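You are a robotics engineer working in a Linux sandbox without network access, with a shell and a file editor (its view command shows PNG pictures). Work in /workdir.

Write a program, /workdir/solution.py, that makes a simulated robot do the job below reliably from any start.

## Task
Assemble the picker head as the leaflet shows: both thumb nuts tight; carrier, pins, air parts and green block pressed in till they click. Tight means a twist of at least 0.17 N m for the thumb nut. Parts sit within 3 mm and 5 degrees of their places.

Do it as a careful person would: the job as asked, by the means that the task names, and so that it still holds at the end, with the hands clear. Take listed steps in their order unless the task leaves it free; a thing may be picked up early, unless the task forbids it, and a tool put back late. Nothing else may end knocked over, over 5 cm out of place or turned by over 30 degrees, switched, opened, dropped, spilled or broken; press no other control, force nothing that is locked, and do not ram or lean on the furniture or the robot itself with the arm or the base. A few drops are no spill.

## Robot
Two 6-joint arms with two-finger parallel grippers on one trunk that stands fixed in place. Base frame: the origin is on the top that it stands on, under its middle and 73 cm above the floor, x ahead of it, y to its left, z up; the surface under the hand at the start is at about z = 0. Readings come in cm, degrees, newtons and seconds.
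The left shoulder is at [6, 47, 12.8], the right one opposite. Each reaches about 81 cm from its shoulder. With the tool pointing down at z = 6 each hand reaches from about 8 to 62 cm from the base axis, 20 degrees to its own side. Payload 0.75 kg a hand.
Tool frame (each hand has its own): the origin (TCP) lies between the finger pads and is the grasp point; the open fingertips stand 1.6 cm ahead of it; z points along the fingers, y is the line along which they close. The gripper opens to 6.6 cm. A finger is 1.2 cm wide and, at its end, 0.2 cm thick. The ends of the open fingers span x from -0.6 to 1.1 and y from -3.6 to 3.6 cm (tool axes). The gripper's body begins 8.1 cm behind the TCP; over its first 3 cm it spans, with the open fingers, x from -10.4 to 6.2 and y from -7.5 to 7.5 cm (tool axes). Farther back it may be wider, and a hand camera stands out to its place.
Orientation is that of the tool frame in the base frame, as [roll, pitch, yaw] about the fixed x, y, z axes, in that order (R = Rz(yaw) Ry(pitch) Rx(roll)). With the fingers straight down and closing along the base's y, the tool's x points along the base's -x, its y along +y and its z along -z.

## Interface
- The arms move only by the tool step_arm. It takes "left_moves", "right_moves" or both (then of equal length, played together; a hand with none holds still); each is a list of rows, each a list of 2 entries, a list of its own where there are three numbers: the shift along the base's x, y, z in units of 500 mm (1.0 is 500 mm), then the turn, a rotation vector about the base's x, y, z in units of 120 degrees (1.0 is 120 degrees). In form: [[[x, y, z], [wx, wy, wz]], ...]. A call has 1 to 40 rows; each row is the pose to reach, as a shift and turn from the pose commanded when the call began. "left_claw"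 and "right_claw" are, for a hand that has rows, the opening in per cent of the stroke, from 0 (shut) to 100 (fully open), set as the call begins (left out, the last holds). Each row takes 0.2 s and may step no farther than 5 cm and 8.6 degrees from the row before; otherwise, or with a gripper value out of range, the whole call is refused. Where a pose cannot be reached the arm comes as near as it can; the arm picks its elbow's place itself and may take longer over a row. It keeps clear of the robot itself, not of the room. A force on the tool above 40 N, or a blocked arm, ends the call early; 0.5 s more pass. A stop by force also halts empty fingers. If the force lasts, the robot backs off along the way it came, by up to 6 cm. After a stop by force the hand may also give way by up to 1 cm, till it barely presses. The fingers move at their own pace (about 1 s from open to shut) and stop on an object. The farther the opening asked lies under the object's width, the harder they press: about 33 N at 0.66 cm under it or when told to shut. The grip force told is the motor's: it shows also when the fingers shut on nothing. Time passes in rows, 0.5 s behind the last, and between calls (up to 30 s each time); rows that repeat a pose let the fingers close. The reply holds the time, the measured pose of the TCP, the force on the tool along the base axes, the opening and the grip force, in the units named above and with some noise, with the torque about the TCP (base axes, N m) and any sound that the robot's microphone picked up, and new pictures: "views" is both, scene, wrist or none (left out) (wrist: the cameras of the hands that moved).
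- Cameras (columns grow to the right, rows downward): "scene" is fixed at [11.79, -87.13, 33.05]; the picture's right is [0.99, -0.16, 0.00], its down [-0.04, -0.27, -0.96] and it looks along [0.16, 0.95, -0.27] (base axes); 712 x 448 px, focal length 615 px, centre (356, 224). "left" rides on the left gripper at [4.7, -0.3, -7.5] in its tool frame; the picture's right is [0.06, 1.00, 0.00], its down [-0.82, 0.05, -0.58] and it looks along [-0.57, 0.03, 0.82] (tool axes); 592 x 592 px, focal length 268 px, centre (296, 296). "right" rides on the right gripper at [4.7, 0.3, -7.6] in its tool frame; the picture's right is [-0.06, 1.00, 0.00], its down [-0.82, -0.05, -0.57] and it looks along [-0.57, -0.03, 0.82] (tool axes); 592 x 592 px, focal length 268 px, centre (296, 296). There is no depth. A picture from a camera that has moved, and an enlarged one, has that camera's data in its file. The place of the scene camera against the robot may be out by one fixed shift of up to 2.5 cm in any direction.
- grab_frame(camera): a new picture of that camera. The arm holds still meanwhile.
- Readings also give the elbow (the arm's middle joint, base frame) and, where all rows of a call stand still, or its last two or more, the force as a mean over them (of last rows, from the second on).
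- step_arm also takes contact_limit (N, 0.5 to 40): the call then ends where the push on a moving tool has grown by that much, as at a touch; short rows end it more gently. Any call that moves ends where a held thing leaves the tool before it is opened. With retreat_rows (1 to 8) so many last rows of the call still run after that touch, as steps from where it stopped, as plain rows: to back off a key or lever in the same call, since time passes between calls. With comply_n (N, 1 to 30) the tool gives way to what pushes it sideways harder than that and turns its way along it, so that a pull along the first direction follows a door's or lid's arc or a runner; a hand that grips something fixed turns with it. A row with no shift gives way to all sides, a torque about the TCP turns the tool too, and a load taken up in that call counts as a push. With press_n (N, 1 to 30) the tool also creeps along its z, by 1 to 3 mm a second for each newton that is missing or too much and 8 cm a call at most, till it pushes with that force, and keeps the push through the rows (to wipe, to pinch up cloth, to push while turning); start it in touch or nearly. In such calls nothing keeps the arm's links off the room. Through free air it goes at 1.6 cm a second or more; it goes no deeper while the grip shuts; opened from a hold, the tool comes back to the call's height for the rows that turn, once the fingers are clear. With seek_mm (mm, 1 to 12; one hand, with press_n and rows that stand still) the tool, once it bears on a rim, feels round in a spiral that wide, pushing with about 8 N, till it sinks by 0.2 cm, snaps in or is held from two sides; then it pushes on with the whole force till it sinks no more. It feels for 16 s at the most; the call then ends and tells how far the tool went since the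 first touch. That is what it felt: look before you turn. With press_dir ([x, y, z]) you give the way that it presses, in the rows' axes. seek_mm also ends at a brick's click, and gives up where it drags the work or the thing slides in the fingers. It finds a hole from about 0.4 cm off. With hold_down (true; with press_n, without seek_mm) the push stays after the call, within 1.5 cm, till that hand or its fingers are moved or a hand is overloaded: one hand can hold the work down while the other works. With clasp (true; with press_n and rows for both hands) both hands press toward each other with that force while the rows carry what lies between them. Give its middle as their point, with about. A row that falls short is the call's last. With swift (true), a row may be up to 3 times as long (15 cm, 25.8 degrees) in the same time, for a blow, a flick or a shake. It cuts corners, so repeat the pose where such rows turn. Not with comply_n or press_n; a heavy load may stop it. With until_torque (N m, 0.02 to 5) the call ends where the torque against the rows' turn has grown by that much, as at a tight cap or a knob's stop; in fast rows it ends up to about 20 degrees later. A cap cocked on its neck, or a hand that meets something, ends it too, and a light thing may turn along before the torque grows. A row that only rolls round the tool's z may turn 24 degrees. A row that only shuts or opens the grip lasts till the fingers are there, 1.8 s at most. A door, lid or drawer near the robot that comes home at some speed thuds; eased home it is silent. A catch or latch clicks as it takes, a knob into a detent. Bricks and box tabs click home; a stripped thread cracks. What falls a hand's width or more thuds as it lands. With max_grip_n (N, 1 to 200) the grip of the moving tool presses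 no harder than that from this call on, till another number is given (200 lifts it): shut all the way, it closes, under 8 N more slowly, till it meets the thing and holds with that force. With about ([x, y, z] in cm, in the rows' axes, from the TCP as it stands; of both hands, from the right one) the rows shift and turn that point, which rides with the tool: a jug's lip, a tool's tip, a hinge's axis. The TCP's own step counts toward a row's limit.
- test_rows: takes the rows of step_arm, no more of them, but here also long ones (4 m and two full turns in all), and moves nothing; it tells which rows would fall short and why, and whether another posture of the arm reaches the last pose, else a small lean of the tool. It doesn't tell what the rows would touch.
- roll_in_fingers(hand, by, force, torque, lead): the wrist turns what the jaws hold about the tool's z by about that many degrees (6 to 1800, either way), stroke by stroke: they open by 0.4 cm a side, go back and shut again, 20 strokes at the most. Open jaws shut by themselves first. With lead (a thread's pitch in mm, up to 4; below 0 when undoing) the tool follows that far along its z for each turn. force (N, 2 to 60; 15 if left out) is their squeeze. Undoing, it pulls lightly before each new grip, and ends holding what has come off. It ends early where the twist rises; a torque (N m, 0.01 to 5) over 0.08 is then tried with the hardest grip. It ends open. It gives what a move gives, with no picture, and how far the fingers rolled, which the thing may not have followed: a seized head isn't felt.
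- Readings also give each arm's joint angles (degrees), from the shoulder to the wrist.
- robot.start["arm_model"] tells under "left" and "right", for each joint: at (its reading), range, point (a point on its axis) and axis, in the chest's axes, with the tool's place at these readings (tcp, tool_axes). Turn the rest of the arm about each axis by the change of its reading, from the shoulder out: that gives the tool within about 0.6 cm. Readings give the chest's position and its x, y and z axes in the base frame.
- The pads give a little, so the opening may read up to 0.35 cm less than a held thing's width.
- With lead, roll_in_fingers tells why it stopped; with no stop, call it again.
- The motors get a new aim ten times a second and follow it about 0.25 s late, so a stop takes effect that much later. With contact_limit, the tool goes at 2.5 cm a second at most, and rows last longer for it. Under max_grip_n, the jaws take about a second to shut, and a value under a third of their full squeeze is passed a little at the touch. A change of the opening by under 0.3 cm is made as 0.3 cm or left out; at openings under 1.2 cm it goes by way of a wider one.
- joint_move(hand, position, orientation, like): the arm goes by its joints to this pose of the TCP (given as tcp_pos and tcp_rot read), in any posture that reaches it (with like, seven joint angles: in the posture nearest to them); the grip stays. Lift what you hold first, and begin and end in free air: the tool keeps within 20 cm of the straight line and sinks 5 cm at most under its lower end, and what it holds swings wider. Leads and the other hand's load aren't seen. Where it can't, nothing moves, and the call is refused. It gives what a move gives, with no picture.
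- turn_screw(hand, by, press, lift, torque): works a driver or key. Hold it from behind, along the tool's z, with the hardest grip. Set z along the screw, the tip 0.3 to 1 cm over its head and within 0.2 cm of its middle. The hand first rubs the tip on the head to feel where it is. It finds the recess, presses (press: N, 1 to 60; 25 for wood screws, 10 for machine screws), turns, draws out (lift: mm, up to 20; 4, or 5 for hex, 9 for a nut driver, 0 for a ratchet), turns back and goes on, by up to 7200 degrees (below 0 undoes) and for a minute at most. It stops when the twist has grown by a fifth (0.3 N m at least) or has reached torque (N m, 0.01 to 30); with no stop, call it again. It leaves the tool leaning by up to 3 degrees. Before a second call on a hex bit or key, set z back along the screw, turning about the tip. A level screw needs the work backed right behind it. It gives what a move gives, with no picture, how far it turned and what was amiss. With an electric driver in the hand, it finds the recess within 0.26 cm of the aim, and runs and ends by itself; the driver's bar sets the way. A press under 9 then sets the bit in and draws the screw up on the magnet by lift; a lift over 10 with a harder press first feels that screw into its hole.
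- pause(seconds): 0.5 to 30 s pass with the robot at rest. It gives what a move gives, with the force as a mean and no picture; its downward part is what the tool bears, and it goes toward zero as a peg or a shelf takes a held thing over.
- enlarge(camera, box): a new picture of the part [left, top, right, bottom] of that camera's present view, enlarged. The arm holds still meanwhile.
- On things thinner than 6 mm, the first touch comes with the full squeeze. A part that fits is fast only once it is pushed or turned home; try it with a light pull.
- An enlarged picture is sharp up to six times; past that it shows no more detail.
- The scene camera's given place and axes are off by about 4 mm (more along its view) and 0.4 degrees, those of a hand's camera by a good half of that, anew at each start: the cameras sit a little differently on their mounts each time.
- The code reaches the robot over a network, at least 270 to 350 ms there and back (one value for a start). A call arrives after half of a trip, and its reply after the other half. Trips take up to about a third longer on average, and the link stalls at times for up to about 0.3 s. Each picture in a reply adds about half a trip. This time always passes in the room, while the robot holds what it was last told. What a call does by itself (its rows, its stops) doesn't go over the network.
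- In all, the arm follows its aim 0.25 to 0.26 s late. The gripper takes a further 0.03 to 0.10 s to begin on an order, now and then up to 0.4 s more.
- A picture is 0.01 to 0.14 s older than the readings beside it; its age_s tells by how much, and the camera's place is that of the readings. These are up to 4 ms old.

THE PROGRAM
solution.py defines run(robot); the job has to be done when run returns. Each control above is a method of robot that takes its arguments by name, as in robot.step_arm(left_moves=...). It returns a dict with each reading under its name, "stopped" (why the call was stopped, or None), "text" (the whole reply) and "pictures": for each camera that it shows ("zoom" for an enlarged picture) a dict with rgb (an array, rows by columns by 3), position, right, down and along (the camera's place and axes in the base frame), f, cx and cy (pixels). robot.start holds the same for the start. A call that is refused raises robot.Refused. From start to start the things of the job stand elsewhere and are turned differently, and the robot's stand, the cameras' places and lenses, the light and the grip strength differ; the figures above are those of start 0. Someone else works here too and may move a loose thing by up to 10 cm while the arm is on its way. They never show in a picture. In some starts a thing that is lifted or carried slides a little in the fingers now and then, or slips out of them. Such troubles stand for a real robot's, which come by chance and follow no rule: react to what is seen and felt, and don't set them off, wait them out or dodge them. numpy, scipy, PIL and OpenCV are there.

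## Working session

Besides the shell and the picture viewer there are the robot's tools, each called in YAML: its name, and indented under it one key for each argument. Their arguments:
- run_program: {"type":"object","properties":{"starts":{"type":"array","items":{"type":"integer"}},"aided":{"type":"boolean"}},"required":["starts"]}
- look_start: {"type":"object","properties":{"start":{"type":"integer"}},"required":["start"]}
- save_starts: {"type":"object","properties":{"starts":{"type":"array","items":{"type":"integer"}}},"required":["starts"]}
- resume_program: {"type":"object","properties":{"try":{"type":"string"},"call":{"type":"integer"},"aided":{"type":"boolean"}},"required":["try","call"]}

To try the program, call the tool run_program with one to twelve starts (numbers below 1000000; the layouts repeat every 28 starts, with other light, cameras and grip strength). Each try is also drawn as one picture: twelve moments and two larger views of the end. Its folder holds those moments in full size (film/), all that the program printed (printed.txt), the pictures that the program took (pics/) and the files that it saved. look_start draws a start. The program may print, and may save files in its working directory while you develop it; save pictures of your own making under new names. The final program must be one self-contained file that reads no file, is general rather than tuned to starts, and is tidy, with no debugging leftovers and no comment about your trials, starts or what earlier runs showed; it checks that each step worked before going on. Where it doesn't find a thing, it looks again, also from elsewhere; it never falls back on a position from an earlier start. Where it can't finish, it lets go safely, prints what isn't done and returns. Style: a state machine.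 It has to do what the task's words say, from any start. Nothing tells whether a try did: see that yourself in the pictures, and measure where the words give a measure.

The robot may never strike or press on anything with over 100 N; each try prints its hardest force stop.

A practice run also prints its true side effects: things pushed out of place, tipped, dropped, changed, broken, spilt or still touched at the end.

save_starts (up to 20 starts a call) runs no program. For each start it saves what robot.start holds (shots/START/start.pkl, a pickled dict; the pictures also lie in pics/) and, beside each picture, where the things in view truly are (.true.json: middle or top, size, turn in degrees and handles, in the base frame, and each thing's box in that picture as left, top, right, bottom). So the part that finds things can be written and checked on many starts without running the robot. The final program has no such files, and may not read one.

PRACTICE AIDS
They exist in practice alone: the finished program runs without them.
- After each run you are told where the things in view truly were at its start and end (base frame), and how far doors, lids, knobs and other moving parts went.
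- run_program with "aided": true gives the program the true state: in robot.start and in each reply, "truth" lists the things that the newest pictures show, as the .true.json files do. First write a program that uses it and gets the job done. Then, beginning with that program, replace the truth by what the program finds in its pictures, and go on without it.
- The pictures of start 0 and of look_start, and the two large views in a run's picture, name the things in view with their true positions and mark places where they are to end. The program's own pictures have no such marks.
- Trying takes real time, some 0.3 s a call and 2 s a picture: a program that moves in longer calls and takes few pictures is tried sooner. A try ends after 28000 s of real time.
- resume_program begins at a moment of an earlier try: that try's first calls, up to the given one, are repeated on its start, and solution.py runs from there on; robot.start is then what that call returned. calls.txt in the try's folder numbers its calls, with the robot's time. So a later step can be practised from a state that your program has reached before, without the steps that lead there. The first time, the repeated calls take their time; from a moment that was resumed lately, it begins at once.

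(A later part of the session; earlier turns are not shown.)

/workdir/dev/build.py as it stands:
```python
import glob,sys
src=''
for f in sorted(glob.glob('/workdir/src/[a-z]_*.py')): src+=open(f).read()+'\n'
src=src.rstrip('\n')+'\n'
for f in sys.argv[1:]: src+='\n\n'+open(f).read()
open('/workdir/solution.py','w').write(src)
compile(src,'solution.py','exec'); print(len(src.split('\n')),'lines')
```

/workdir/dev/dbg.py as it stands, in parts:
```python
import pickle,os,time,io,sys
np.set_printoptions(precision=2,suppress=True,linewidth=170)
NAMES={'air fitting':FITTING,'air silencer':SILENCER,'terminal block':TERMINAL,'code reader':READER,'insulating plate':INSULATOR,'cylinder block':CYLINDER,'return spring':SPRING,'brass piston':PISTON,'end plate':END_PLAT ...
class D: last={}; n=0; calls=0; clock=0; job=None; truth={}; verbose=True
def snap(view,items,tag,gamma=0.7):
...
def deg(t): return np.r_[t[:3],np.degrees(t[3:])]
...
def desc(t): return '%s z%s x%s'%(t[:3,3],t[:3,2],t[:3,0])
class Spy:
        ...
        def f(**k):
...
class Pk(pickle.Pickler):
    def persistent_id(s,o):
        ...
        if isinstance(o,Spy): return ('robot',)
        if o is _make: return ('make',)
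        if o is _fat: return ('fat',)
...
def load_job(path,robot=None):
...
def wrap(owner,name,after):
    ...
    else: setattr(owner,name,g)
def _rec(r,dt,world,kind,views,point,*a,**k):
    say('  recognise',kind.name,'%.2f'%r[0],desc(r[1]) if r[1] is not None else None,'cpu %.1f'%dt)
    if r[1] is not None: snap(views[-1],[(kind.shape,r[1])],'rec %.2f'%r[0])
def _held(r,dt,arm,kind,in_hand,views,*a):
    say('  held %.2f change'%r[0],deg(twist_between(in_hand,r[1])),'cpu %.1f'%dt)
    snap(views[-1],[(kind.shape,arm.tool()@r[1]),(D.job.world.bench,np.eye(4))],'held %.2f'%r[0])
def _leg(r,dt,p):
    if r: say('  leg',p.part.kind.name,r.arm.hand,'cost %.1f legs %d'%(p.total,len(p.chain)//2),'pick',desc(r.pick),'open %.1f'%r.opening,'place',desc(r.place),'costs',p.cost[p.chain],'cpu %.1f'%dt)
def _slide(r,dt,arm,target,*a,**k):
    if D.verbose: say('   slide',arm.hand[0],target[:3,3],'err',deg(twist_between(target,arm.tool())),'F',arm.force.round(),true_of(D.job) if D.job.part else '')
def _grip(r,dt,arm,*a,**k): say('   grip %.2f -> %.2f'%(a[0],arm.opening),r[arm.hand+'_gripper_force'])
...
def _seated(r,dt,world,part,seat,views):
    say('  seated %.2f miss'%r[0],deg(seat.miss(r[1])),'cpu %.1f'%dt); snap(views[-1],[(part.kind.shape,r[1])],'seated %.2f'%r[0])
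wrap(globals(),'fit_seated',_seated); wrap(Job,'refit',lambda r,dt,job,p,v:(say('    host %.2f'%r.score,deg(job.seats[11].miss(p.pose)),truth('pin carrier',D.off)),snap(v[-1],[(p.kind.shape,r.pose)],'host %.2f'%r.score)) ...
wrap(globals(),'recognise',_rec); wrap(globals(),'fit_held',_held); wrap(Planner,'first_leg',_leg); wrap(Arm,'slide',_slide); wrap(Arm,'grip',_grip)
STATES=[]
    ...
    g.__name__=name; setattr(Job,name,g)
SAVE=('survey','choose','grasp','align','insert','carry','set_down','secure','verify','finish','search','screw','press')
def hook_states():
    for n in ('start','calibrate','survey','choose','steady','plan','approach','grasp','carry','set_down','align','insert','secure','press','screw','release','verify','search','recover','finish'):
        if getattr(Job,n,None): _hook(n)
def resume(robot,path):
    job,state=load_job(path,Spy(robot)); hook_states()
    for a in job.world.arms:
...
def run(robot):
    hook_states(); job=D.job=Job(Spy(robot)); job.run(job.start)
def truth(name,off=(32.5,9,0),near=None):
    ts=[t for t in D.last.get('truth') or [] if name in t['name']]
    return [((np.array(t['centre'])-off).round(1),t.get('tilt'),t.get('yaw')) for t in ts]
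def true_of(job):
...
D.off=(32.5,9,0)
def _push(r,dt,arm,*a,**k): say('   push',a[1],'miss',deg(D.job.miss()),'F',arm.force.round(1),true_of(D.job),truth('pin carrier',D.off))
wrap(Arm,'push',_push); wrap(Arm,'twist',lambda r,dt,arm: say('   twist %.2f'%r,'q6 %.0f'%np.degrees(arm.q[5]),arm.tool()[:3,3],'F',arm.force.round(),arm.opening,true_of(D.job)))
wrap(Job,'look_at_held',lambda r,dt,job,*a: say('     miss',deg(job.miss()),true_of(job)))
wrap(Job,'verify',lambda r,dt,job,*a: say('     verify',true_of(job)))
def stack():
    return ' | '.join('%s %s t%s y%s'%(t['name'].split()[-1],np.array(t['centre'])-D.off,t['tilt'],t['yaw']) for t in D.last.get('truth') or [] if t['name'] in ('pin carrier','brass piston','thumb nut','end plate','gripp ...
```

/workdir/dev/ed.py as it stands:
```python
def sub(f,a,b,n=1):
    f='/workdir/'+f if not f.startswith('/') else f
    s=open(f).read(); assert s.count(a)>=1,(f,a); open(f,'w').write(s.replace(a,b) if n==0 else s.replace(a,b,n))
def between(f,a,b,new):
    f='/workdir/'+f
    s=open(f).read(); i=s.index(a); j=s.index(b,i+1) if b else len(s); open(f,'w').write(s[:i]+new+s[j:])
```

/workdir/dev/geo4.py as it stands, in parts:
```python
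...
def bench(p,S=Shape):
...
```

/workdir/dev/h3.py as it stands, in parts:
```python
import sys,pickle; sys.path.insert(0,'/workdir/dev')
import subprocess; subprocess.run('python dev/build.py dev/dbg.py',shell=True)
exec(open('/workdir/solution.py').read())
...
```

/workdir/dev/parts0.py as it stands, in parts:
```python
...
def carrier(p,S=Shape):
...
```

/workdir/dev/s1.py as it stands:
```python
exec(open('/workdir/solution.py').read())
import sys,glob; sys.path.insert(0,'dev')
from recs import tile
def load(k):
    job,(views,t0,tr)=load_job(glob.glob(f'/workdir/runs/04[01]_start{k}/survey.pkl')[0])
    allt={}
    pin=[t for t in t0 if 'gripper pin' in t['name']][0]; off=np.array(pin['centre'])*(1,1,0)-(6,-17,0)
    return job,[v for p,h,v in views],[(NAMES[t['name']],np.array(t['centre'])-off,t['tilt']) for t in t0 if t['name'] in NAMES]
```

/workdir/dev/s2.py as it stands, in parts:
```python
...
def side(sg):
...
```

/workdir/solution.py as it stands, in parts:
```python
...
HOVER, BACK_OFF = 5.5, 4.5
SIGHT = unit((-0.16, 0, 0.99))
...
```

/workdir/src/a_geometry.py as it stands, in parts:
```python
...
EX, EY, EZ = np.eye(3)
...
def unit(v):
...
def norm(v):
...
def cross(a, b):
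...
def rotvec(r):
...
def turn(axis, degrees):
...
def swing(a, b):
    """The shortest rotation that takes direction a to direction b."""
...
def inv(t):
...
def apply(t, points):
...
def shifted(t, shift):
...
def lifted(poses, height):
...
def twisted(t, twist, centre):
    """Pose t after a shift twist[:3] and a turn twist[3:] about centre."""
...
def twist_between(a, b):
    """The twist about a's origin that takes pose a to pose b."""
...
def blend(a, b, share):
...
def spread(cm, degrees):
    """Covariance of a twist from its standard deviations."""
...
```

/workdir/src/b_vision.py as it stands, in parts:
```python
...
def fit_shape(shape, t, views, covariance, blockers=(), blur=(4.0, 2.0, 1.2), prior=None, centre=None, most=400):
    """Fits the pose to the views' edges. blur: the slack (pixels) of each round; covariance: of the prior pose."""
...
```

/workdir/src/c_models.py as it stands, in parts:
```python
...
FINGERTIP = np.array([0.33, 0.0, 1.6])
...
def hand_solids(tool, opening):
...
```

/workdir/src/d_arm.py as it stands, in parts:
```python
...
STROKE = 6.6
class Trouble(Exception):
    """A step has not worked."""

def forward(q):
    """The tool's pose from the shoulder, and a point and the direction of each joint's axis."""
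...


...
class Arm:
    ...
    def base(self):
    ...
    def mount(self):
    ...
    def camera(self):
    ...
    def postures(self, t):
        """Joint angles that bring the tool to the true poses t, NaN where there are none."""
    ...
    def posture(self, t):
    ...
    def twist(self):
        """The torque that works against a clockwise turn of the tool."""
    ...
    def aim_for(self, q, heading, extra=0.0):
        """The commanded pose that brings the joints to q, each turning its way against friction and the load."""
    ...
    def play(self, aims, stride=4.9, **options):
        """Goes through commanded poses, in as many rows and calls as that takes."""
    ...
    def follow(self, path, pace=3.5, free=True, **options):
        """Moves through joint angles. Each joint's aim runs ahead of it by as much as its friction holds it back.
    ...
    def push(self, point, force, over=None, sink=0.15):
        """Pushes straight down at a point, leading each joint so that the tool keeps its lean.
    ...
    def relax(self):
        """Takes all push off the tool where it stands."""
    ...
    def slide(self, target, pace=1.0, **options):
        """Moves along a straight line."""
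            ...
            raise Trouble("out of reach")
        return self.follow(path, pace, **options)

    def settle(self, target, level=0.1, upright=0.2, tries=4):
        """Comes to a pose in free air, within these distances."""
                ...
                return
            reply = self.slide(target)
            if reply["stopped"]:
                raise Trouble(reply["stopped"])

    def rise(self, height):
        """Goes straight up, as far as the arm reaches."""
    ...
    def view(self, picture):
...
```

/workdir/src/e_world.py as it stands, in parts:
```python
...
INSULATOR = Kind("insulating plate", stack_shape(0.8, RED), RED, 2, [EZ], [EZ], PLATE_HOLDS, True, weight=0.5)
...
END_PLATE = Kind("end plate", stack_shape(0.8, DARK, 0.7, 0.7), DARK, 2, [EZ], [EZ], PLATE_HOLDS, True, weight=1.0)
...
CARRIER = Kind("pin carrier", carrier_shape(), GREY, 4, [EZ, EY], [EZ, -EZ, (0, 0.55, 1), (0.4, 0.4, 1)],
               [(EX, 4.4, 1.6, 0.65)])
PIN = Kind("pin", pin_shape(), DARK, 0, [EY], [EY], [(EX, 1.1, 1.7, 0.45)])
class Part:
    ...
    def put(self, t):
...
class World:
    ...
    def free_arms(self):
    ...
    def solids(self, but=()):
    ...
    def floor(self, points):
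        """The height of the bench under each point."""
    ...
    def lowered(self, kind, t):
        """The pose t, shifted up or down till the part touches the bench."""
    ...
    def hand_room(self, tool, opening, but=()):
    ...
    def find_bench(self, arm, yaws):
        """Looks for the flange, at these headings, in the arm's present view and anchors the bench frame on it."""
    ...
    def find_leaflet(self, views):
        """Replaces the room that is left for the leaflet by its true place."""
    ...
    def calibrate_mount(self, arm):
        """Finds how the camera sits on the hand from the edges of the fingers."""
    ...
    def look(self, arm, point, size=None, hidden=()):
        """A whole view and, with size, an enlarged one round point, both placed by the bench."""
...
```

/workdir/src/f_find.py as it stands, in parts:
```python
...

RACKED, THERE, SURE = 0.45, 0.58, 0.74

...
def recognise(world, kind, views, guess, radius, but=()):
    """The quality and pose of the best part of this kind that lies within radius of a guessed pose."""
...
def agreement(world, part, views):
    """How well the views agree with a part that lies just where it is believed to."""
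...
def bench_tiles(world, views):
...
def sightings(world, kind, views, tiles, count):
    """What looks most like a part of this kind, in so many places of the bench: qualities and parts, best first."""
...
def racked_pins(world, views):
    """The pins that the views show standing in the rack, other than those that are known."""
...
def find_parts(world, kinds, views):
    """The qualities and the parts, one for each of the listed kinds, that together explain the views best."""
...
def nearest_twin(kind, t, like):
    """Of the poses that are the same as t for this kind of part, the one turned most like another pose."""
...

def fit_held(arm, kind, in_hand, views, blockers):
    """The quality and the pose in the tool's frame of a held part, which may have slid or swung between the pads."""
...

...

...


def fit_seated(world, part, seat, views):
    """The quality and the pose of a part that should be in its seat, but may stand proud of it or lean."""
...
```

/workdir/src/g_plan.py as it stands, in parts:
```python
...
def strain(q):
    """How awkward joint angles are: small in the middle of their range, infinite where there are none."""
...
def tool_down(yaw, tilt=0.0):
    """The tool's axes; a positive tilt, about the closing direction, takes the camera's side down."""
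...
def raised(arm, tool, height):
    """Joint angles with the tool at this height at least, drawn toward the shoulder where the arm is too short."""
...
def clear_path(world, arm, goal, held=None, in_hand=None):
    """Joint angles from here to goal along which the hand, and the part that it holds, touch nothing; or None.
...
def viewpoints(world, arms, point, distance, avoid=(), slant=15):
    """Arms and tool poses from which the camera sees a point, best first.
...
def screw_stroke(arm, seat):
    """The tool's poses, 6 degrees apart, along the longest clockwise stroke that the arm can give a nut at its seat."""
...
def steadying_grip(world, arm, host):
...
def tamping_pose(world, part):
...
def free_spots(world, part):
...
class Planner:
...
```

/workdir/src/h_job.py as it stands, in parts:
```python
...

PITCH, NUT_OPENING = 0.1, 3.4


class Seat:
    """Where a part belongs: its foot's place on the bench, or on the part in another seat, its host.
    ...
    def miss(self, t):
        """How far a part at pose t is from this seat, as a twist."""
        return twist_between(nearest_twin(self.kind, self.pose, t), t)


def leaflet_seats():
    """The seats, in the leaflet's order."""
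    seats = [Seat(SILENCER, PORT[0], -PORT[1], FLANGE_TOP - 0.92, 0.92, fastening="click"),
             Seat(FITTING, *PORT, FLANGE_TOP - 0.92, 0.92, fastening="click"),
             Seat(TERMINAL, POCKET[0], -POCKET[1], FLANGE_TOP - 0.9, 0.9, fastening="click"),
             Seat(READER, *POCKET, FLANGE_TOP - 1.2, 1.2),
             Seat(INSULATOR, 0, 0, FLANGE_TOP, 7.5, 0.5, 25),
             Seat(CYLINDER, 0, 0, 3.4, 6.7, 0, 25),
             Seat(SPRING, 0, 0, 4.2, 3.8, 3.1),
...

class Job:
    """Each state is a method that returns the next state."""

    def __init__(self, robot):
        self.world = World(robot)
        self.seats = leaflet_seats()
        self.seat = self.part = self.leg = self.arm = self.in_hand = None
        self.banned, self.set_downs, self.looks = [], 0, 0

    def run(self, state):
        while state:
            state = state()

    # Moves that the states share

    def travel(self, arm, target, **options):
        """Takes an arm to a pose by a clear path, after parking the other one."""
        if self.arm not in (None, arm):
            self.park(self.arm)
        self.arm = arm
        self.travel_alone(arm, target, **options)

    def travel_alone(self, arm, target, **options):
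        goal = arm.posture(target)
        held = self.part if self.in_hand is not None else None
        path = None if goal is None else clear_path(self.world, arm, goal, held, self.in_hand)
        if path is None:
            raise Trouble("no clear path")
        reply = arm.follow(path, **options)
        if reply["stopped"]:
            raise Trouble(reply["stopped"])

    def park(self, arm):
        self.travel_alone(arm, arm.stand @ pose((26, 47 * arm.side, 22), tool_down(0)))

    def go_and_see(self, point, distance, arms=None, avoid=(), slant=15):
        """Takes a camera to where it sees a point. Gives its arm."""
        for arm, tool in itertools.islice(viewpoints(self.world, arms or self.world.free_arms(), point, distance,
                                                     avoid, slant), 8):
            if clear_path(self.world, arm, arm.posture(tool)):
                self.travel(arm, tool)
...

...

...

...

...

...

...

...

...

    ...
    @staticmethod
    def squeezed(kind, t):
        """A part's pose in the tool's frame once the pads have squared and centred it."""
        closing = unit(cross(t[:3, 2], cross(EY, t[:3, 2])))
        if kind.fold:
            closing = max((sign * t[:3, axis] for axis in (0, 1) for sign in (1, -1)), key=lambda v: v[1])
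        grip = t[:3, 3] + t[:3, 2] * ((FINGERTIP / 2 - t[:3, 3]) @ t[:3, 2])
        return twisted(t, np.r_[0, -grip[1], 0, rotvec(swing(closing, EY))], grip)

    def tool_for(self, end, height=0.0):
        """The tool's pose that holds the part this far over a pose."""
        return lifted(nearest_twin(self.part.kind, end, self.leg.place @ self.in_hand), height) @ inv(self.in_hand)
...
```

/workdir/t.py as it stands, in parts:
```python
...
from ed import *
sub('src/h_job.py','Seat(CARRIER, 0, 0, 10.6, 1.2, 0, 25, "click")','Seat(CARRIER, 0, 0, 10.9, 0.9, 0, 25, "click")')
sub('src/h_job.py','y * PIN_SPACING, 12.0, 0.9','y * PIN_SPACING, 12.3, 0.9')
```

```bash
cd /workdir; python - <<'E'
import sys; sys.path.insert(0,'dev')
from ed import *
between('src/h_job.py','class Job:',None,'''class Job:
    """Each state is a method that returns the next state. A state that cannot go on raises Trouble."""

    def __init__(self, robot):
        self.world, self.refused = World(robot), robot.Refused
        self.seats = leaflet_seats()
        self.arm = self.in_hand = None
        self.take_up(None)

    def take_up(self, seat):
        """Starts afresh on a seat."""
        self.seat, self.part, self.leg, self.fast = seat, None, None, False
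        self.banned, self.failures, self.set_downs, self.looks, self.blocks, self.tamps = [], 0, 0, 0, 0, 0

    def run(self, state):
        while state:
            try:
                state = state()
            except (Trouble, self.refused, ValueError, cv2.error) as trouble:
                if state in (self.approach, self.grasp):
                    self.banned.append((self.leg.arm.hand, self.leg.pick))
                elif state in (self.carry, self.set_down, self.align, self.insert, self.press):
                    self.banned.append((self.leg.arm.hand, self.leg.place))
                state = self.failed(trouble, self.recover if self.seat else state)

    def failed(self, reason, then):
        """Counts a failure. Gives the state that tries again, for as long as that is worth while."""
        print(f"{self.seat.kind.name if self.seat else 'bench'}: {reason}")
        self.failures += 1
        if self.failures <= PATIENCE:
            return then
        return self.give_up if self.failures <= PATIENCE + 3 else self.report

    # Moves and looks that the states share

    def travel(self, arm, target):
        """Takes an arm to a pose by a clear path, after parking the other one."""
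        if self.arm not in (None, arm):
            self.park(self.arm)
        self.arm = arm
        goal = arm.posture(target)
        held = self.part if self.in_hand is not None else None
        path = None if goal is None else clear_path(self.world, arm, goal, held, self.in_hand)
        if path is None:
            raise Trouble("no clear path")
        unhindered(arm.follow(path))

    def park(self, arm):
        self.travel(arm, arm.stand @ pose((26, 47 * arm.side, 22), tool_down(0)))
        self.arm = None

    def go_and_see(self, point, distance, arms=None, avoid=(), slant=15):
        """Takes a camera to where it sees a point. Tells whether there is such a place."""
        options = viewpoints(self.world, arms or self.world.free_arms(), point, distance, avoid, slant)
        for arm, tool in itertools.islice(options, 8):
            if clear_path(self.world, arm, arm.posture(tool)):
                self.travel(arm, tool)
                return True
        return False

    def scan(self, points):
        """Whole views of the bench round these points."""
        return [self.world.look(self.arm, point)[0] for point in points if self.go_and_see(point, 24)]

    def recognised(self, part):
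        """Corrects a part's pose by a close look from where the hand is. Tells whether the part is there."""
        world, guess, leniency = self.world, part.pose, 0.02 * self.failures
        new = world.look(self.arm, guess[:3, 3], 2 * part.kind.radius + 4)[-1:]
        if part.racked:
            return agreement(world, part, new) > RACKED - leniency
        for views in [part.views[-1:] + new] * bool(part.views) + [new]:
            part.put(recognise(world, part.kind, views, guess, 1.5, [part])[1])
            if agreement(world, part, new) > THERE - leniency:
                part.views = views
                return True
        part.put(guess)
        return False

    def examined(self, part):
        """Looks at a part from a new side. Tells whether it is there."""
        point = part.pose[:3, 3]
        avoid = [unit(point - view.pose[:3, 3]) for view in part.views[-1:]]
        return self.go_and_see(point, 17, avoid=avoid, slant=25) and self.recognised(part)

    def candidates(self):
        """The parts that may go into the present seat."""
        if self.part:
            return [self.part]
        return [part for part in self.world.parts if part.kind is self.seat.kind and not part.mounted]

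    # Getting to know the bench

    def start(self):
        """Finds the bench."""
        left, right = self.world.arms
        self.park(left)
        for yaws in ((-6, 0, 6), range(0, 360, 6)):
            for x, y, yaw in ((28, -8, 20), (26, -14, 45), (24, -5, 0), (32, -10, 30)):
                self.travel(right, pose((x, y, 26), tool_down(yaw)))
                if self.world.find_bench(right, yaws):
                    return self.calibrate
        self.failures += PATIENCE // 2
        raise Trouble("the flange is not to be seen")

    def calibrate(self):
        """Shows each camera its own fingers and the bench."""
        for arm in self.world.arms[::-1]:
            point = np.array([-6, 8 * arm.side, 1])
            for distance, opening in ((24, 2.0), (20, STROKE)):
                if not self.go_and_see(point, distance, [arm], [arm.camera()[:3, :3] @ SIGHT]):
                    raise Trouble("a hand does not reach it")
                arm.grip(opening)
                self.world.calibrate_mount(arm)
                self.world.look(arm, point)
        return self.survey

    def survey(self):
        """Looks all over the bench for the leaflet and the parts."""
        world, views = self.world, self.scan(SURVEY)
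        world.find_leaflet(views)
        world.parts = []
        world.parts += racked_pins(world, views)
        found = find_parts(world, [seat.kind for seat in self.seats if seat.kind is not PIN], views)
        world.parts += [part for _, part in found]
        for score, part in sorted(found, key=lambda f: f[1].pose[1, 3]):
            if score < SURE and not self.examined(part):
                world.parts.remove(part)
        return self.choose

    def choose(self):
        """Takes up the next seat that is empty."""
        self.take_up(next((seat for seat in self.seats if seat.part is None), None))
        if self.seat is None:
            return self.finish
        return self.steady if self.candidates() else self.search

    def search(self):
        """Looks for a part where it was last seen, then round that place, then all over the bench."""
        world, kind, views = self.world, self.seat.kind, []
        last = self.part.pose[:3, 3] * (1, 1, 0) if self.part else np.zeros(3)
        world.parts = [part for part in world.parts if part is not self.part]
        points = sorted(SURVEY, key=lambda point: norm(point - last))
        for batch in ([last + EZ * (world.floor(last[None])[0] + 1)], points[:4], points[4:]):
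            views += self.scan(batch)
            found = [(1.0, pin) for pin in racked_pins(world, views)] if kind is PIN and views else []
            for score, part in found + sightings(world, kind, views, bench_tiles(world, views), 4):
                if score > THERE - 0.08 and self.examined(part):
                    world.parts.append(part)
                    self.part, self.looks = part, 0
                    return self.steady
            self.free_helper()
        self.failures += PATIENCE // 3
        raise Trouble("it is not to be found")

    # Steadying the carrier, which would tip on its rod under the push on a pin

    def steady(self):
        """For a pin, has the hand that is farther from it hold the carrier."""
        if self.seat.host:
            place = self.candidates()[0].pose[:3, 3]
            self.hold_level(max(self.world.arms, key=lambda arm: norm(arm.base()[:3, 3] - place)), self.seat.host)
        return self.plan

    def hold_level(self, arm, seat):
        """Takes hold of the carrier and turns it level and square."""
        world, part = self.world, seat.part
        if world.helper is not arm:
            self.free_helper()
            self.travel(arm, steadying_grip(world, arm, part) @ pose(-BACK_OFF * EZ))
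            arm.grip(6.2)
            refit(world, part, world.look(arm, part.pose[:3, 3], 8))
            tool = steadying_grip(world, arm, part)
            arm.settle(tool @ pose(-2.5 * EZ), 0.2, 0.2)
            arm.settle(tool, 0.12, 0.15)
            arm.grip(0, 3)
            world.helper, self.arm = arm, None
            if abs(arm.opening - 4.3) > 0.5:
                self.free_helper()
                raise Trouble("the fingers missed the carrier")
        world.helper_solids = []
        for _ in range(4):
            refit(world, part, world.look(arm, part.pose[:3, 3], 8))
            miss = seat.miss(part.pose) * (1, 1, 0, 1, 1, 1)
            if norm(miss[:3]) < 0.15 and math.degrees(norm(miss[3:])) < 1.5:
                break
            before = arm.tool()
            arm.slide(twisted(before, -miss, part.pose[:3, 3]))
            part.put(arm.tool() @ inv(before) @ part.pose)
        world.helper_solids = hand_solids(arm.tool(), arm.opening)

    def free_helper(self):
        """Lets go of the carrier, if a hand holds it, and sees how it stands then."""
        world, arm, part = self.world, self.world.helper, self.seats[-1].host.part
        if arm:
            if self.arm:
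                self.park(self.arm)
            world.helper, world.helper_solids, self.arm = None, [], arm
            arm.relax()
            arm.grip(6.0, 2)
            arm.slide(arm.tool() @ pose(-BACK_OFF * EZ))
            refit(world, part, world.look(arm, part.pose[:3, 3], 8))

    # Taking a part to its seat

    def plan(self):
        """Chooses the part, the arm and the grip. They stand once a look from that grip's side has borne them out."""
        holder = self.arm if self.in_hand is not None else None
        legs = [Planner(self.world, part, self.seat, 2.0 + self.set_downs, self.banned, holder).first_leg()
                for part in self.candidates()]
        if not any(legs):
            if holder:
                return self.lay_aside
            raise Trouble("no grip takes it to its seat")
        self.leg = min(filter(None, legs), key=lambda leg: leg.cost)
        self.part = self.leg.part
        if holder:
            return self.carry
        if self.looks and self.arm is self.leg.arm:
            change = twist_between(self.arm.tool(), lifted(self.leg.pick, HOVER))
            if (norm(change[:3]) < 2.5 and norm(change[3:]) < 0.35) or self.looks > 3:
                return self.grasp
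        return self.approach

    def approach(self):
        """Hovers over the part and looks at it closely."""
        self.travel(self.leg.arm, lifted(self.leg.pick, HOVER))
        self.looks += 1
        return self.plan if self.recognised(self.part) else self.failed("it is not where it was", self.search)

    def grasp(self):
        leg, arm, part = self.leg, self.arm, self.part
        if self.looks > 3:
            self.travel(arm, lifted(leg.pick, HOVER))
        arm.grip(leg.opening)
        arm.settle(lifted(leg.pick, 2.0), 0.15, 0.5)
        arm.settle(lifted(leg.pick, 0.7), 0.15, 0.3, 2)
        arm.settle(leg.pick, 0.15, 0.12, 3)
        arm.grip(0, 3)
        part.views, self.looks = [], 0
        if not self.grips_part():
            raise Trouble("the fingers missed it")
        self.in_hand = squeezed(part.kind, inv(arm.tool()) @ part.pose)
        arm.weight, part.racked = part.kind.weight, False
        self.lift_clear()
        return self.carry

    def grips_part(self):
        return abs(self.arm.opening - self.leg.width + 0.1) < 0.4

    def miss(self):
        """How far the held part is from its seat, as a twist."""
        return self.seat.miss(self.arm.tool() @ self.in_hand)

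    def lift_clear(self):
        """Lifts the held part off the bench, or out of its seat."""
        miss = self.miss()
        height = self.seat.entry + 1.5 - miss[2] if norm(miss[:2]) < 1.5 else 6.5 - (self.arm.tool() @ self.in_hand)[2, 3]
        if height > 0.3:
            self.arm.rise(height)

    def tool_for(self, end, height=0.0):
        """The tool's pose that holds the part this far over a pose."""
        return lifted(nearest_twin(self.part.kind, end, self.leg.place @ self.in_hand), height) @ inv(self.in_hand)

    def look_at_held(self, point):
        """Sees how the part sits in the fingers, and where the hand is against a point."""
        world, arm, part = self.world, self.arm, self.part
        part.put(arm.tool() @ self.in_hand)
        views = world.look(arm, (point + part.pose[:3, 3]) / 2, 2 * part.kind.radius + 4)
        if not self.grips_part():
            raise Trouble("it has slipped out")
        _, self.in_hand = fit_held(arm, part.kind, self.in_hand, views[-1:], world.solids([part]))
        part.put(arm.tool() @ self.in_hand)
        if self.seat.host and norm(point - self.seat.mouth()) < 3:
            refit(world, self.seat.host.part, views, spread((0.1, 0.1, 0.03), (0.3, 0.3, 0.5)))

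    def carry(self):
        arm, seat = self.arm, self.seat
        if not self.leg.final:
            self.travel(arm, lifted(self.leg.place, 3))
            return self.set_down
        over = self.tool_for(seat.pose, seat.entry + 1.2)
        stage = raised(arm, over, over[2, 3] + 1.6)
        self.travel(arm, arm.tool(stage[0]) if stage else over)
        self.look_at_held(seat.mouth())
        return self.align

    def set_down(self):
        """Lays the part on a free spot, to take it by another grip."""
        arm, kind, leg = self.arm, self.part.kind, self.leg
        self.look_at_held(leg.end[:3, 3])
        planned = leg.place @ self.in_hand
        up = max((sign * up for up in kind.rests for sign in ((1,) if abs(up[2]) > 0.9 else (1, -1))),
                 key=lambda v: planned[2, :3] @ v)
        if kind.flips and planned[2, 2] < -0.5:
            up = -EZ
        elif not kind.fold and abs(leg.end[2, 2]) < 0.5:
            up = unit(planned[2, :3] * (1, 1, 0))
        end = pose(leg.end[:3, 3], swing(planned[:3, :3] @ up, EZ) @ planned[:3, :3])
        self.lay_down(self.world.lowered(kind, end) @ inv(self.in_hand))
        return self.steady if self.set_downs < 6 else self.failed("it is laid down too often", self.steady)

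    def lay_aside(self):
        """Lays the part on a free spot just as it hangs in the fingers."""
        world, arm, part = self.world, self.arm, self.part
        axes = (arm.tool() @ self.in_hand)[:3, :3]
        for yaw, spot in itertools.product((0, 30, -30, 60, -60, 90, -90), free_spots(world, part)):
            tool = world.lowered(part.kind, pose(spot, turn(EZ, yaw) @ axes)) @ inv(self.in_hand)
            tool = lifted(tool, max(-world.hand_room(tool, arm.opening, [part]), 0))
            if strain(arm.postures([tool, lifted(tool, 3)])).sum() < 8 and tool[2, 3] < 9:
                self.travel(arm, lifted(tool, 3))
                self.lay_down(tool)
                return self.failed("it had to be laid aside", self.search)
        raise Trouble("there is no place to lay it")

    def lay_down(self, tool):
        self.arm.settle(lifted(tool, 0.8), 0.3, 0.3, 2)
        self.arm.settle(lifted(tool, -0.05), 0.3, 0.1, 2)
        self.set_downs += 1
        self.let_go()

    def let_go(self):
        arm, part = self.arm, self.part
        if self.in_hand is not None:
            part.put(arm.tool() @ self.in_hand)
        self.in_hand, arm.weight, self.looks = None, 0.0, 0
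        arm.relax()
        arm.grip(min(arm.opening + 0.8, STROKE), 2)
        if self.world.hand_room(arm.tool(), arm.opening) < 2:
            arm.rise(HOVER)

    # Mounting it

    def align(self):
        """Holds the part just over its seat, till another look no longer changes the aim."""
        seat = self.seat
        for _ in range(3):
            before = self.tool_for(seat.pose)
            if self.world.hand_room(lifted(before, seat.drop), self.arm.opening, [self.part]) < -0.6:
                raise Trouble("the hand has no room at the seat")
            self.arm.settle(lifted(before, seat.entry + 0.8), 0.2, 0.3, 2)
            self.look_at_held(seat.mouth())
            change = twist_between(before, self.tool_for(seat.pose))
            if norm(change[:3]) < 0.15 and norm(change[3:]) < 0.03:
                break
        return self.insert

    def insert(self):
        """Brings the part into its hole or onto its studs, each time a little differently, and lowers it."""
        seat, arm = self.seat, self.arm
        nudge = 0.16 * turn(EZ, 115 * self.blocks) @ EX * (self.blocks > 1)
        arm.clicked, self.blocks = False, self.blocks + 1
        arm.settle(shifted(self.tool_for(seat.pose, seat.entry + 0.35), nudge), 0.08, 0.2, 5)
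        arm.slide(shifted(self.tool_for(seat.pose, seat.entry - 0.5), nudge), 0.4, free=False)
        if seat.fastening == "click":
            return self.press
        for height in np.arange(seat.entry - 0.6, seat.drop + 0.5, -1.7):
            self.lower_to(height)
            if seat.entry > 3 and height > seat.entry - 3:
                self.look_at_held(seat.mouth())
                if math.degrees(norm(self.miss()[3:])) > 8:
                    raise Trouble("it has caught on a stud")
        self.lower_to(seat.drop - 0.1)
        return self.screw if seat.fastening == "screw" else self.release

    def lower_to(self, height):
        """Lowers the held part to this height over its seat, with a light push if it sticks."""
        arm, target = self.arm, self.tool_for(self.seat.pose, height)
        arm.slide(target, 0.6, free=False)
        for force in (3, 6):
            if self.miss()[2] > height + 0.4:
                unhindered(arm.push(apply(arm.tool(), self.in_hand[:3, 3]), force, target))
        if self.miss()[2] > height + 0.5:
            raise Trouble("it does not go in")

    def push_home(self, lowest, over):
        """Pushes harder and harder, till the part clicks or the tool has sunk to the height lowest."""
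        arm = self.arm
        for force in range(4, 44, 4):
            if arm.clicked or arm.force[2] > 32 or arm.tool()[2, 3] < lowest:
                break
            if arm.push(self.seat.pose[:3, 3], force, over)["stopped"]:
                break
        arm.relax()
        self.fast = arm.clicked

    def press(self):
        seat, home = self.seat, self.tool_for(self.seat.pose)
        self.push_home(home[2, 3] - 0.4, home if seat.kind in (CARRIER, PIN) else None)
        if not self.fast:
            self.look_at_held(seat.mouth())
            if self.miss()[2] > seat.entry - 0.2 or seat.kind is PIN:
                raise Trouble("it does not click")
        return self.release

    def tamp(self):
        """Presses the part home with the tips of the shut fingers."""
        arm, tool = tamping_pose(self.world, self.part)
        self.travel(arm, lifted(tool, 2))
        arm.grip(0)
        self.world.look(arm, self.part.pose[:3, 3], 8)
        arm.settle(lifted(tool, 0.35), 0.08, 0.2, 5)
        arm.clicked, self.tamps = False, self.tamps + 1
        arm.slide(lifted(tool, -0.05), 0.3, free=False)
        self.push_home(tool[2, 3] - self.seat.entry - 0.3, tool)
        arm.rise(HOVER)
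        return self.verify

    def screw(self):
        """Runs the nut down stroke by stroke, till its twist rises."""
        arm, seat = self.leg.arm, self.seat
        stroke, height = screw_stroke(arm, seat.pose), seat.drop
        if self.in_hand is None:
            self.travel(arm, lifted(stroke[0], 3))
            arm.grip(NUT_OPENING)
            self.world.look(arm, seat.mouth(), 6)
            arm.settle(lifted(stroke[0], 2), 0.15, 0.3)
        self.in_hand = None
        self.part.put(seat.pose)
        for _ in range(int(9 * 360 / (6 * len(stroke)))):
            self.regrip_nut(lifted(stroke, height))
            sunk = height - PITCH * np.arange(len(stroke)) * 6 / 360
            reply = arm.follow(arm.postures(lifted(stroke, sunk))[1:], free=False, until_torque=0.12)
            height = max(sunk[-1], 0.1)
            if (reply["stopped"] or arm.twist() > 0.17) and self.tighten(lifted(stroke, 0.1)):
                self.fast = True
                return self.release
        self.failures += 2
        raise Trouble("it does not get tight")

    def regrip_nut(self, stroke):
        """Opens, turns back to the start of the stroke and shuts on the nut."""
        arm = self.arm
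        arm.grip(NUT_OPENING)
        path = arm.postures(stroke)
        arm.follow(path[np.abs(path - arm.q).max(1).argmin()::-1])
        arm.settle(stroke[0], 0.13, 0.25, 3)
        arm.grip(0)
        if not self.grips_part():
            raise Trouble("it has come off its stud")

    def tighten(self, stroke):
        """Turns the nut on in small steps. Tells whether its twist has come well over what is asked."""
        arm, twists = self.arm, [0, 0]
        self.regrip_nut(stroke)
        for step in range(1, 15):
            q = arm.posture(blend(stroke[0], stroke[10], step / 15))
            arm.play([arm.aim_for(q, np.r_[np.zeros(5), 1])] * 2)
            twists.append(arm.twist())
            if np.mean(twists[-2:]) > 0.3 or (step > 3 and twists[-1] < 0.12) or arm.opening < 2.1:
                break
        return np.mean(sorted(twists)[-2:]) > 0.25

    def release(self):
        self.let_go()
        return self.verify

    def verify(self):
        """Looks whether the part is in its seat, from a second side if the first look leaves doubt."""
        world, part, seat, views = self.world, self.part, self.seat, []
        top = apply(seat.pose, EZ * part.kind.height / 2)
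        for _ in range(2):
            views += world.look(self.arm, seat.pose[:3, 3], 2 * part.kind.radius + 3)[-1:]
            score, t = fit_seated(world, part, seat, views)
            placed = score > SEATED and seat.takes(t, 1 + 0.1 * self.failures)
            if (placed and (self.fast or not seat.fastening)) or (self.fast and seat.fastening == "click"):
                part.put(t if placed and part.kind is CARRIER else nearest_twin(part.kind, seat.pose, part.pose))
                seat.part = part
                world.mount(part)
                return self.choose
            if len(views) > 1 or not self.go_and_see(top, 15, avoid=[unit(top - views[0].pose[:3, 3])], slant=35):
                break
        if score < SEATED:
            return self.failed("it is not in its seat", self.search)
        part.put(t)
        part.views, self.fast = views, False
        if seat.fastening == "screw" and seat.has_entered(t):
            return self.failed("it is not down", self.screw)
        if seat.fastening == "click" and seat.has_entered(t) and part.kind is not PIN and self.tamps < 2:
            return self.tamp
        self.tamps = 0
        return self.failed("it sits badly", self.steady)

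    # When things go wrong, and the end

    def recover(self):
        """Gets clear of whatever went wrong and takes the step up again from what is seen then."""
        if self.in_hand is not None and self.grips_part():
            self.arm.relax()
            self.lift_clear()
            self.look_at_held(apply(self.arm.tool(), FINGERTIP + 3 * EZ))
            return self.plan
        if self.arm:
            self.let_go()
        if self.arm and self.part and norm(self.seat.miss(self.part.pose)[:2]) < 3:
            return self.verify
        return self.search

    def give_up(self):
        """Lays down what the hand holds."""
        self.seat = None
        if self.in_hand is not None and self.grips_part():
            return self.lay_aside
        if self.arm:
            self.let_go()
        return self.finish

    def finish(self):
        """Leaves the carrier level and square, and the hands clear."""
        world, seat, arm = self.world, self.seats[-1].host, self.world.helper
        for _ in range(3 if arm else 0):
            self.hold_level(arm, seat)
            self.free_helper()
            if seat.takes(seat.part.pose, 0.6):
                break
        if self.arm:
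            self.park(self.arm)
        return self.report

    def report(self):
        undone = [seat.kind.name for seat in self.seats if seat.part is None]
        print("Not mounted: " + ", ".join(undone) if undone else "The picker head is assembled.")


def run(robot):
    job = Job(robot)
    job.run(job.start)
''')
sub('src/h_job.py','''PITCH, NUT_OPENING = 0.1, 3.4
''','''PITCH, NUT_OPENING = 0.1, 3.4
PATIENCE = 12
SURVEY = [np.array([x, y, 1.0]) for k, y in enumerate((22, 4, -13, -29)) for x in (9, -3, -15, -26)[::1 if k % 2 else -1]]
''')
sub('src/h_job.py','''        return twist_between(nearest_twin(self.kind, self.pose, t), t)
''','''        return twist_between(nearest_twin(self.kind, self.pose, t), t)

    def takes(self, t, slack):
        """Whether a part at pose t is in this seat, with the tolerances scaled by slack."""
        miss = self.miss(t)
        return norm(miss[:3]) < 0.3 * slack and math.degrees(norm(miss[3:])) < 5 * slack

    def has_entered(self, t):
        miss = self.miss(t)
        return norm(miss[:2]) < 0.4 and miss[2] < self.entry and math.degrees(norm(miss[3:])) < 10
''')
sub('src/f_find.py','RACKED, THERE, SURE = 0.45, 0.58, 0.74','# The least qualities of a fit for a part in its seat, a pin in the rack, a loose part, and one that needs no second look.\nSEATED, RACKED, THERE, SURE = 0.4, 0.45, 0.58, 0.74')
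sub('src/f_find.py','def fit_held(','''def squeezed(kind, t):
    """A part's pose in the tool's frame once the pads have squared and centred it."""
    closing = unit(cross(t[:3, 2], cross(EY, t[:3, 2])))
    if kind.fold:
        closing = max((sign * t[:3, axis] for axis in (0, 1) for sign in (1, -1)), key=lambda v: v[1])
    grip = t[:3, 3] + t[:3, 2] * ((FINGERTIP / 2 - t[:3, 3]) @ t[:3, 2])
    return twisted(t, np.r_[0, -grip[1], 0, rotvec(swing(closing, EY))], grip)


def fit_held(''')
sub('src/f_find.py','def fit_seated(','''def refit(world, part, views, covariance=spread((0.2, 0.2, 0.05), 4)):
    """Corrects the pose of the carrier, which sways and tips on its rod."""
    per_cm = views[-1].f / norm(views[-1].pose[:3, 3] - part.pose[:3, 3])
    blur = np.maximum(np.array([0.2, 0.14, 0.09, 0.06, 0.04, 0.03]) * per_cm, 1.3)
    fit = max((fit_shape(part.kind.shape, part.pose, views[-1:], covariance, world.solids([part]), blur[first:])
               for first in (0, 3)), key=lambda f: f.score)
    if fit.score > 0.4:
        part.put(fit.pose)
    return fit


def fit_seated(''')
sub('src/d_arm.py','''def forward(q):''','''def unhindered(reply):
    if reply["stopped"]:
        raise Trouble(reply["stopped"])


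def forward(q):''')
sub('src/d_arm.py','''        return self.follow(path, pace, **options)
''','''        unhindered(self.follow(path, pace, **options))
''')
sub('src/d_arm.py','''            reply = self.slide(target)
            if reply["stopped"]:
                raise Trouble(reply["stopped"])
''','''            self.slide(target)
''')
E
cat /tmp/o1 /tmp/o2; ps aux | grep s7 | head
```

```text
agent     6785  0.0  0.0   4320  2668 ?        S    02:50   0:00 grep s7
```

```bash
cd /workdir; cat /tmp/o1 /tmp/o2; python - <<'E'
import sys; sys.path.insert(0,'dev')
from ed import *
f='dev/dbg.py'
between(f,'def _rec(','def _held(','''def _rec(r,dt,world,kind,views,guess,radius,*a,**k):
    if radius>1.2:
        say('  recognise',kind.name,'%.2f'%r[0],desc(r[1]),near_true(kind,r[1]),'cpu %.1f'%dt)
        snap(views[-1],[(kind.shape,r[1])],'rec %.2f'%r[0])
def near_true(kind,t):
    n=[k for k,v in NAMES.items() if v is kind][0]; c=t[:3,3]
    ts=sorted(truth(n,D.off),key=lambda t:norm(t[0]-c))
    return ('TRUE-est %s tilt %s yaw %s'%((ts[0][0]-c).round(1),ts[0][1],ts[0][2])) if ts else ''
''')
between(f,'def _leg(','def _slide(','''def _leg(r,dt,p):
    if r: say('  leg',p.part.kind.name,r.arm.hand,'cost %.1f final %d'%(r.cost,r.final),'pick',desc(r.pick),'open %.1f'%r.opening,'place',desc(r.place),'cpu %.1f'%dt)
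''')
between(f,"wrap(globals(),'fit_seated'","wrap(globals(),'recognise'","""wrap(globals(),'fit_seated',_seated); wrap(globals(),'refit',lambda r,dt,w,p,v,*a:(say('    host %.2f'%r.score,deg(D.job.seats[11].miss(p.pose)),near_true(CARRIER,p.pose)),snap(v[-1],[(p.kind.shape,r.pose)],'host %.2f'%r.score)))
wrap(globals(),'agreement',lambda r,dt,w,p,v: say('    agree %s %.2f'%(p.kind.name,r)))
wrap(globals(),'sightings',lambda r,dt,w,kind,*a: say('  sightings',kind.name,' '.join('%.2f%s'%(s,p.pose[:3,3].round(1)) for s,p in r),'cpu %.0f'%dt))
wrap(globals(),'find_parts',lambda r,dt,*a: [say('  found',p.kind.name,'%.2f'%s,desc(p.pose)) for s,p in r])
wrap(World,'find_leaflet',lambda r,dt,*a: say('  leaflet %.2f'%r.score,r.pose[:3,3]))
wrap(Job,'failed',lambda r,dt,job,why,then: (say('FAILED',job.failures,repr(why),'->',r.__name__),isinstance(why,Exception) and not isinstance(why,Trouble) and say(''.join(traceback.format_exception(why)[-4:]))))
""")
sub(f,'import pickle,os,time,io,sys','import pickle,os,time,io,sys,traceback')
sub(f,"say('  seated %.2f miss'%r[0],deg(seat.miss(r[1])),","say('  seated %.2f miss'%r[0],deg(seat.miss(r[1])),near_true(part.kind,seat.pose),")
sub(f,"'secure','press','screw','release','verify','search','recover','finish'):","'tamp','press','screw','release','verify','search','recover','finish','lay_aside','give_up'):")
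sub(f,"SAVE=('survey','choose','grasp','align','insert','carry','set_down','secure','verify','finish','search','screw','press')","SAVE=('choose','grasp','insert','carry','verify','finish','search','recover')")
sub(f,"    hook_states(); job=D.job=Job(Spy(robot)); job.run(job.start)","""    hook_states(); job=D.job=Job(Spy(robot))
    pins=[t['centre'] for t in robot.start.get('truth') or [] if t['name']=='gripper pin']
    if pins: D.off=job.off=np.array(pins[0])*(1,1,0)-(6,-17,0)
    job.run(job.start); say('END',stack())""")
sub(f,"job,state=load_job(path,Spy(robot)); hook_states()","job,state=load_job(path,Spy(robot)); hook_states(); D.off=getattr(job,'off',D.off); job.refused=robot.Refused")
sub(f,"        if o is _make:","        if isinstance(o,type) and issubclass(o,Exception): return ('robot',)\n        if o is _make:")
between(f,"def _push(","wrap(Arm,'push'","def _push(r,dt,arm,*a,**k): say('   push',a[1],'miss',deg(D.job.miss()) if D.job.in_hand is not None else arm.tool()[:3,3],'F',arm.force.round(),true_of(D.job))\n")
sub(f,"wrap(Job,'verify',lambda r,dt,job,*a: say('     verify',true_of(job)))\n","")
sub(f,"true_of(D.job) if D.job.part else '')","true_of(D.job) if D.job.in_hand is not None else '')")
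E
python dev/build.py dev/dbg.py; cat > dev/s8.py <<'E'
exec(open('/workdir/dev/s1.py').read())
say=lambda *a:print(*a); snap=lambda *a:None
import cProfile,pstats
job,views,tr=load(0); w=job.world; f=w.find_leaflet(views)
cProfile.run('find_parts(w,[INSULATOR,END_PLATE,CARRIER],views)','/tmp/prof'); pstats.Stats('/tmp/prof').sort_stats('cumtime').print_stats(16)
E
python dev/s8.py | cut -c1-150 | grep -v '^$'
```

```text
0 cpu 235  85 83 83 86 51 43 | sile 71 fitt 74 bloc 81 read 82 plat 64 bloc 90 spri 90 pist 86 plat 82 nut 87 nut 80 carr 83
3 cpu 251  82 79 83 85 40 52 | sile 54 !41.6 fitt 78 bloc 83 read 87 plat 56 bloc 91 spri 82 pist 54 !42.3 plat 84 nut 81 nut 89 carr 78
4 cpu 230  81 86 81 53 47 44 | sile 76 fitt 71 bloc 81 read 74 plat 63 bloc 89 spri 96 pist 71 plat 85 nut 84 nut 76 carr 82
5 cpu 208  84 79 80 84 44 52 | sile 75 fitt 71 bloc 79 read 88 plat 58 bloc 87 spri 85 pist 80 plat 81 nut 82 nut 77 carr 79
7 cpu 101  86 82 83 78 49 44 | sile 79 fitt 70 bloc 81 read 80 plat 62 bloc 85 spri 95 pist 69 plat 83 nut 84 nut 77 carr 80
8 cpu 243  84 80 81 85 40 45 | sile 79 fitt 74 bloc 83 read 85 plat 64 bloc 88 spri 84 pist 83 plat 84 nut 89 nut 75 carr 81
9 cpu 248  88 89 87 87 37 37 | sile 39 !20.9 fitt 79 bloc 81 read 89 plat 58 bloc 85 spri 88 pist 64 plat 80 nut 76 nut 75 carr 77 !22.5
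13 cpu 249  82 84 82 87 47 47 | sile 44 !45.5 fitt 75 bloc 84 read 84 plat 26 !10.7 bloc 82 spri 88 pist 54 !38.9 plat 82 nut 89 nut 72 !8.9 carr 79
14 cpu 195  88 88 88 86 39 32 | sile 71 fitt 79 bloc 87 read 85 plat 62 bloc 86 spri 87 pist 61 plat 80 nut 80 nut 81 carr 83
2584 lines
  leaflet 0.92 [15.2  -6.81  0.01]
  sightings insulating plate 0.64[ 5.3 21.5  2. ] 0.25[-19.3   8.9   1.2] 0.23[-15.   17.7   1.6] 0.23[-21.1  17.2   1.8] cpu 4
  sightings end plate 0.83[-3.1 21.5  2.1] 0.60[  6.5 -20.9   2.8] 0.56[ 5.3 21.5  2. ] 0.50[-25.8 -40.9   0.7] cpu 13
  sightings pin carrier 0.83[-18.1 -22.5   1.5] 0.55[-4.  18.1  2.9] 0.54[ 11.1 -21.5   1.5] 0.49[-3.3 24.6  3.1] cpu 32
  found insulating plate 0.64 [ 5.3  21.52  2.01] z[ 0. -0.  1.] x[ 1.  0. -0.]
  found end plate 0.83 [-3.1  21.49  2.14] z[-0.    0.01  1.  ] x[ 1. -0.  0.]
  found pin carrier 0.83 [-18.12 -22.5    1.52] z[-0.42  0.04  0.91] x[ 0.84 -0.37  0.4 ]
Fri Dec 25 02:55:40 2026    /tmp/prof
         17016123 function calls (16970373 primitive calls) in 51.654 seconds
   Ordered by: cumulative time
   List reduced from 345 to 16 due to restriction <16>
   ncalls  tottime  percall  cumtime  percall filename:lineno(function)
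        1    0.000    0.000   51.654   51.654 {built-in method builtins.exec}
        1    0.000    0.000   51.654   51.654 <string>:1(<module>)
     16/1    0.001    0.000   51.654   51.654 <string>:2512(g)
        1    0.000    0.000   51.652   51.652 <string>:1450(find_parts)
        3    0.004    0.001   48.545   16.182 <string>:1428(sightings)
    17777    0.137    0.000   43.604    0.002 {built-in method builtins.sum}
    24145    1.173    0.000   42.625    0.002 <string>:534(shift_scores)
    24145    4.255    0.000   38.170    0.002 <string>:503(slide_scores)
3152/2810    0.009    0.000   37.852    0.013 {built-in method builtins.sorted}
     8032    0.009    0.000   37.841    0.005 <string>:1431(<genexpr>)
     8380    0.232    0.000   37.832    0.005 <string>:1401(matches)
    29848    0.448    0.000   36.175    0.001 <string>:1408(<genexpr>)
    24925    3.564    0.000   19.567    0.001 <string>:360(outline_of)
   182015    6.956    0.000   12.678    0.000 <string>:157(hides)
       12    0.001    0.000   10.630    0.886 <string>:1338(recognise)
    50746    1.196    0.000    8.316    0.000 <string>:324(shows)
```

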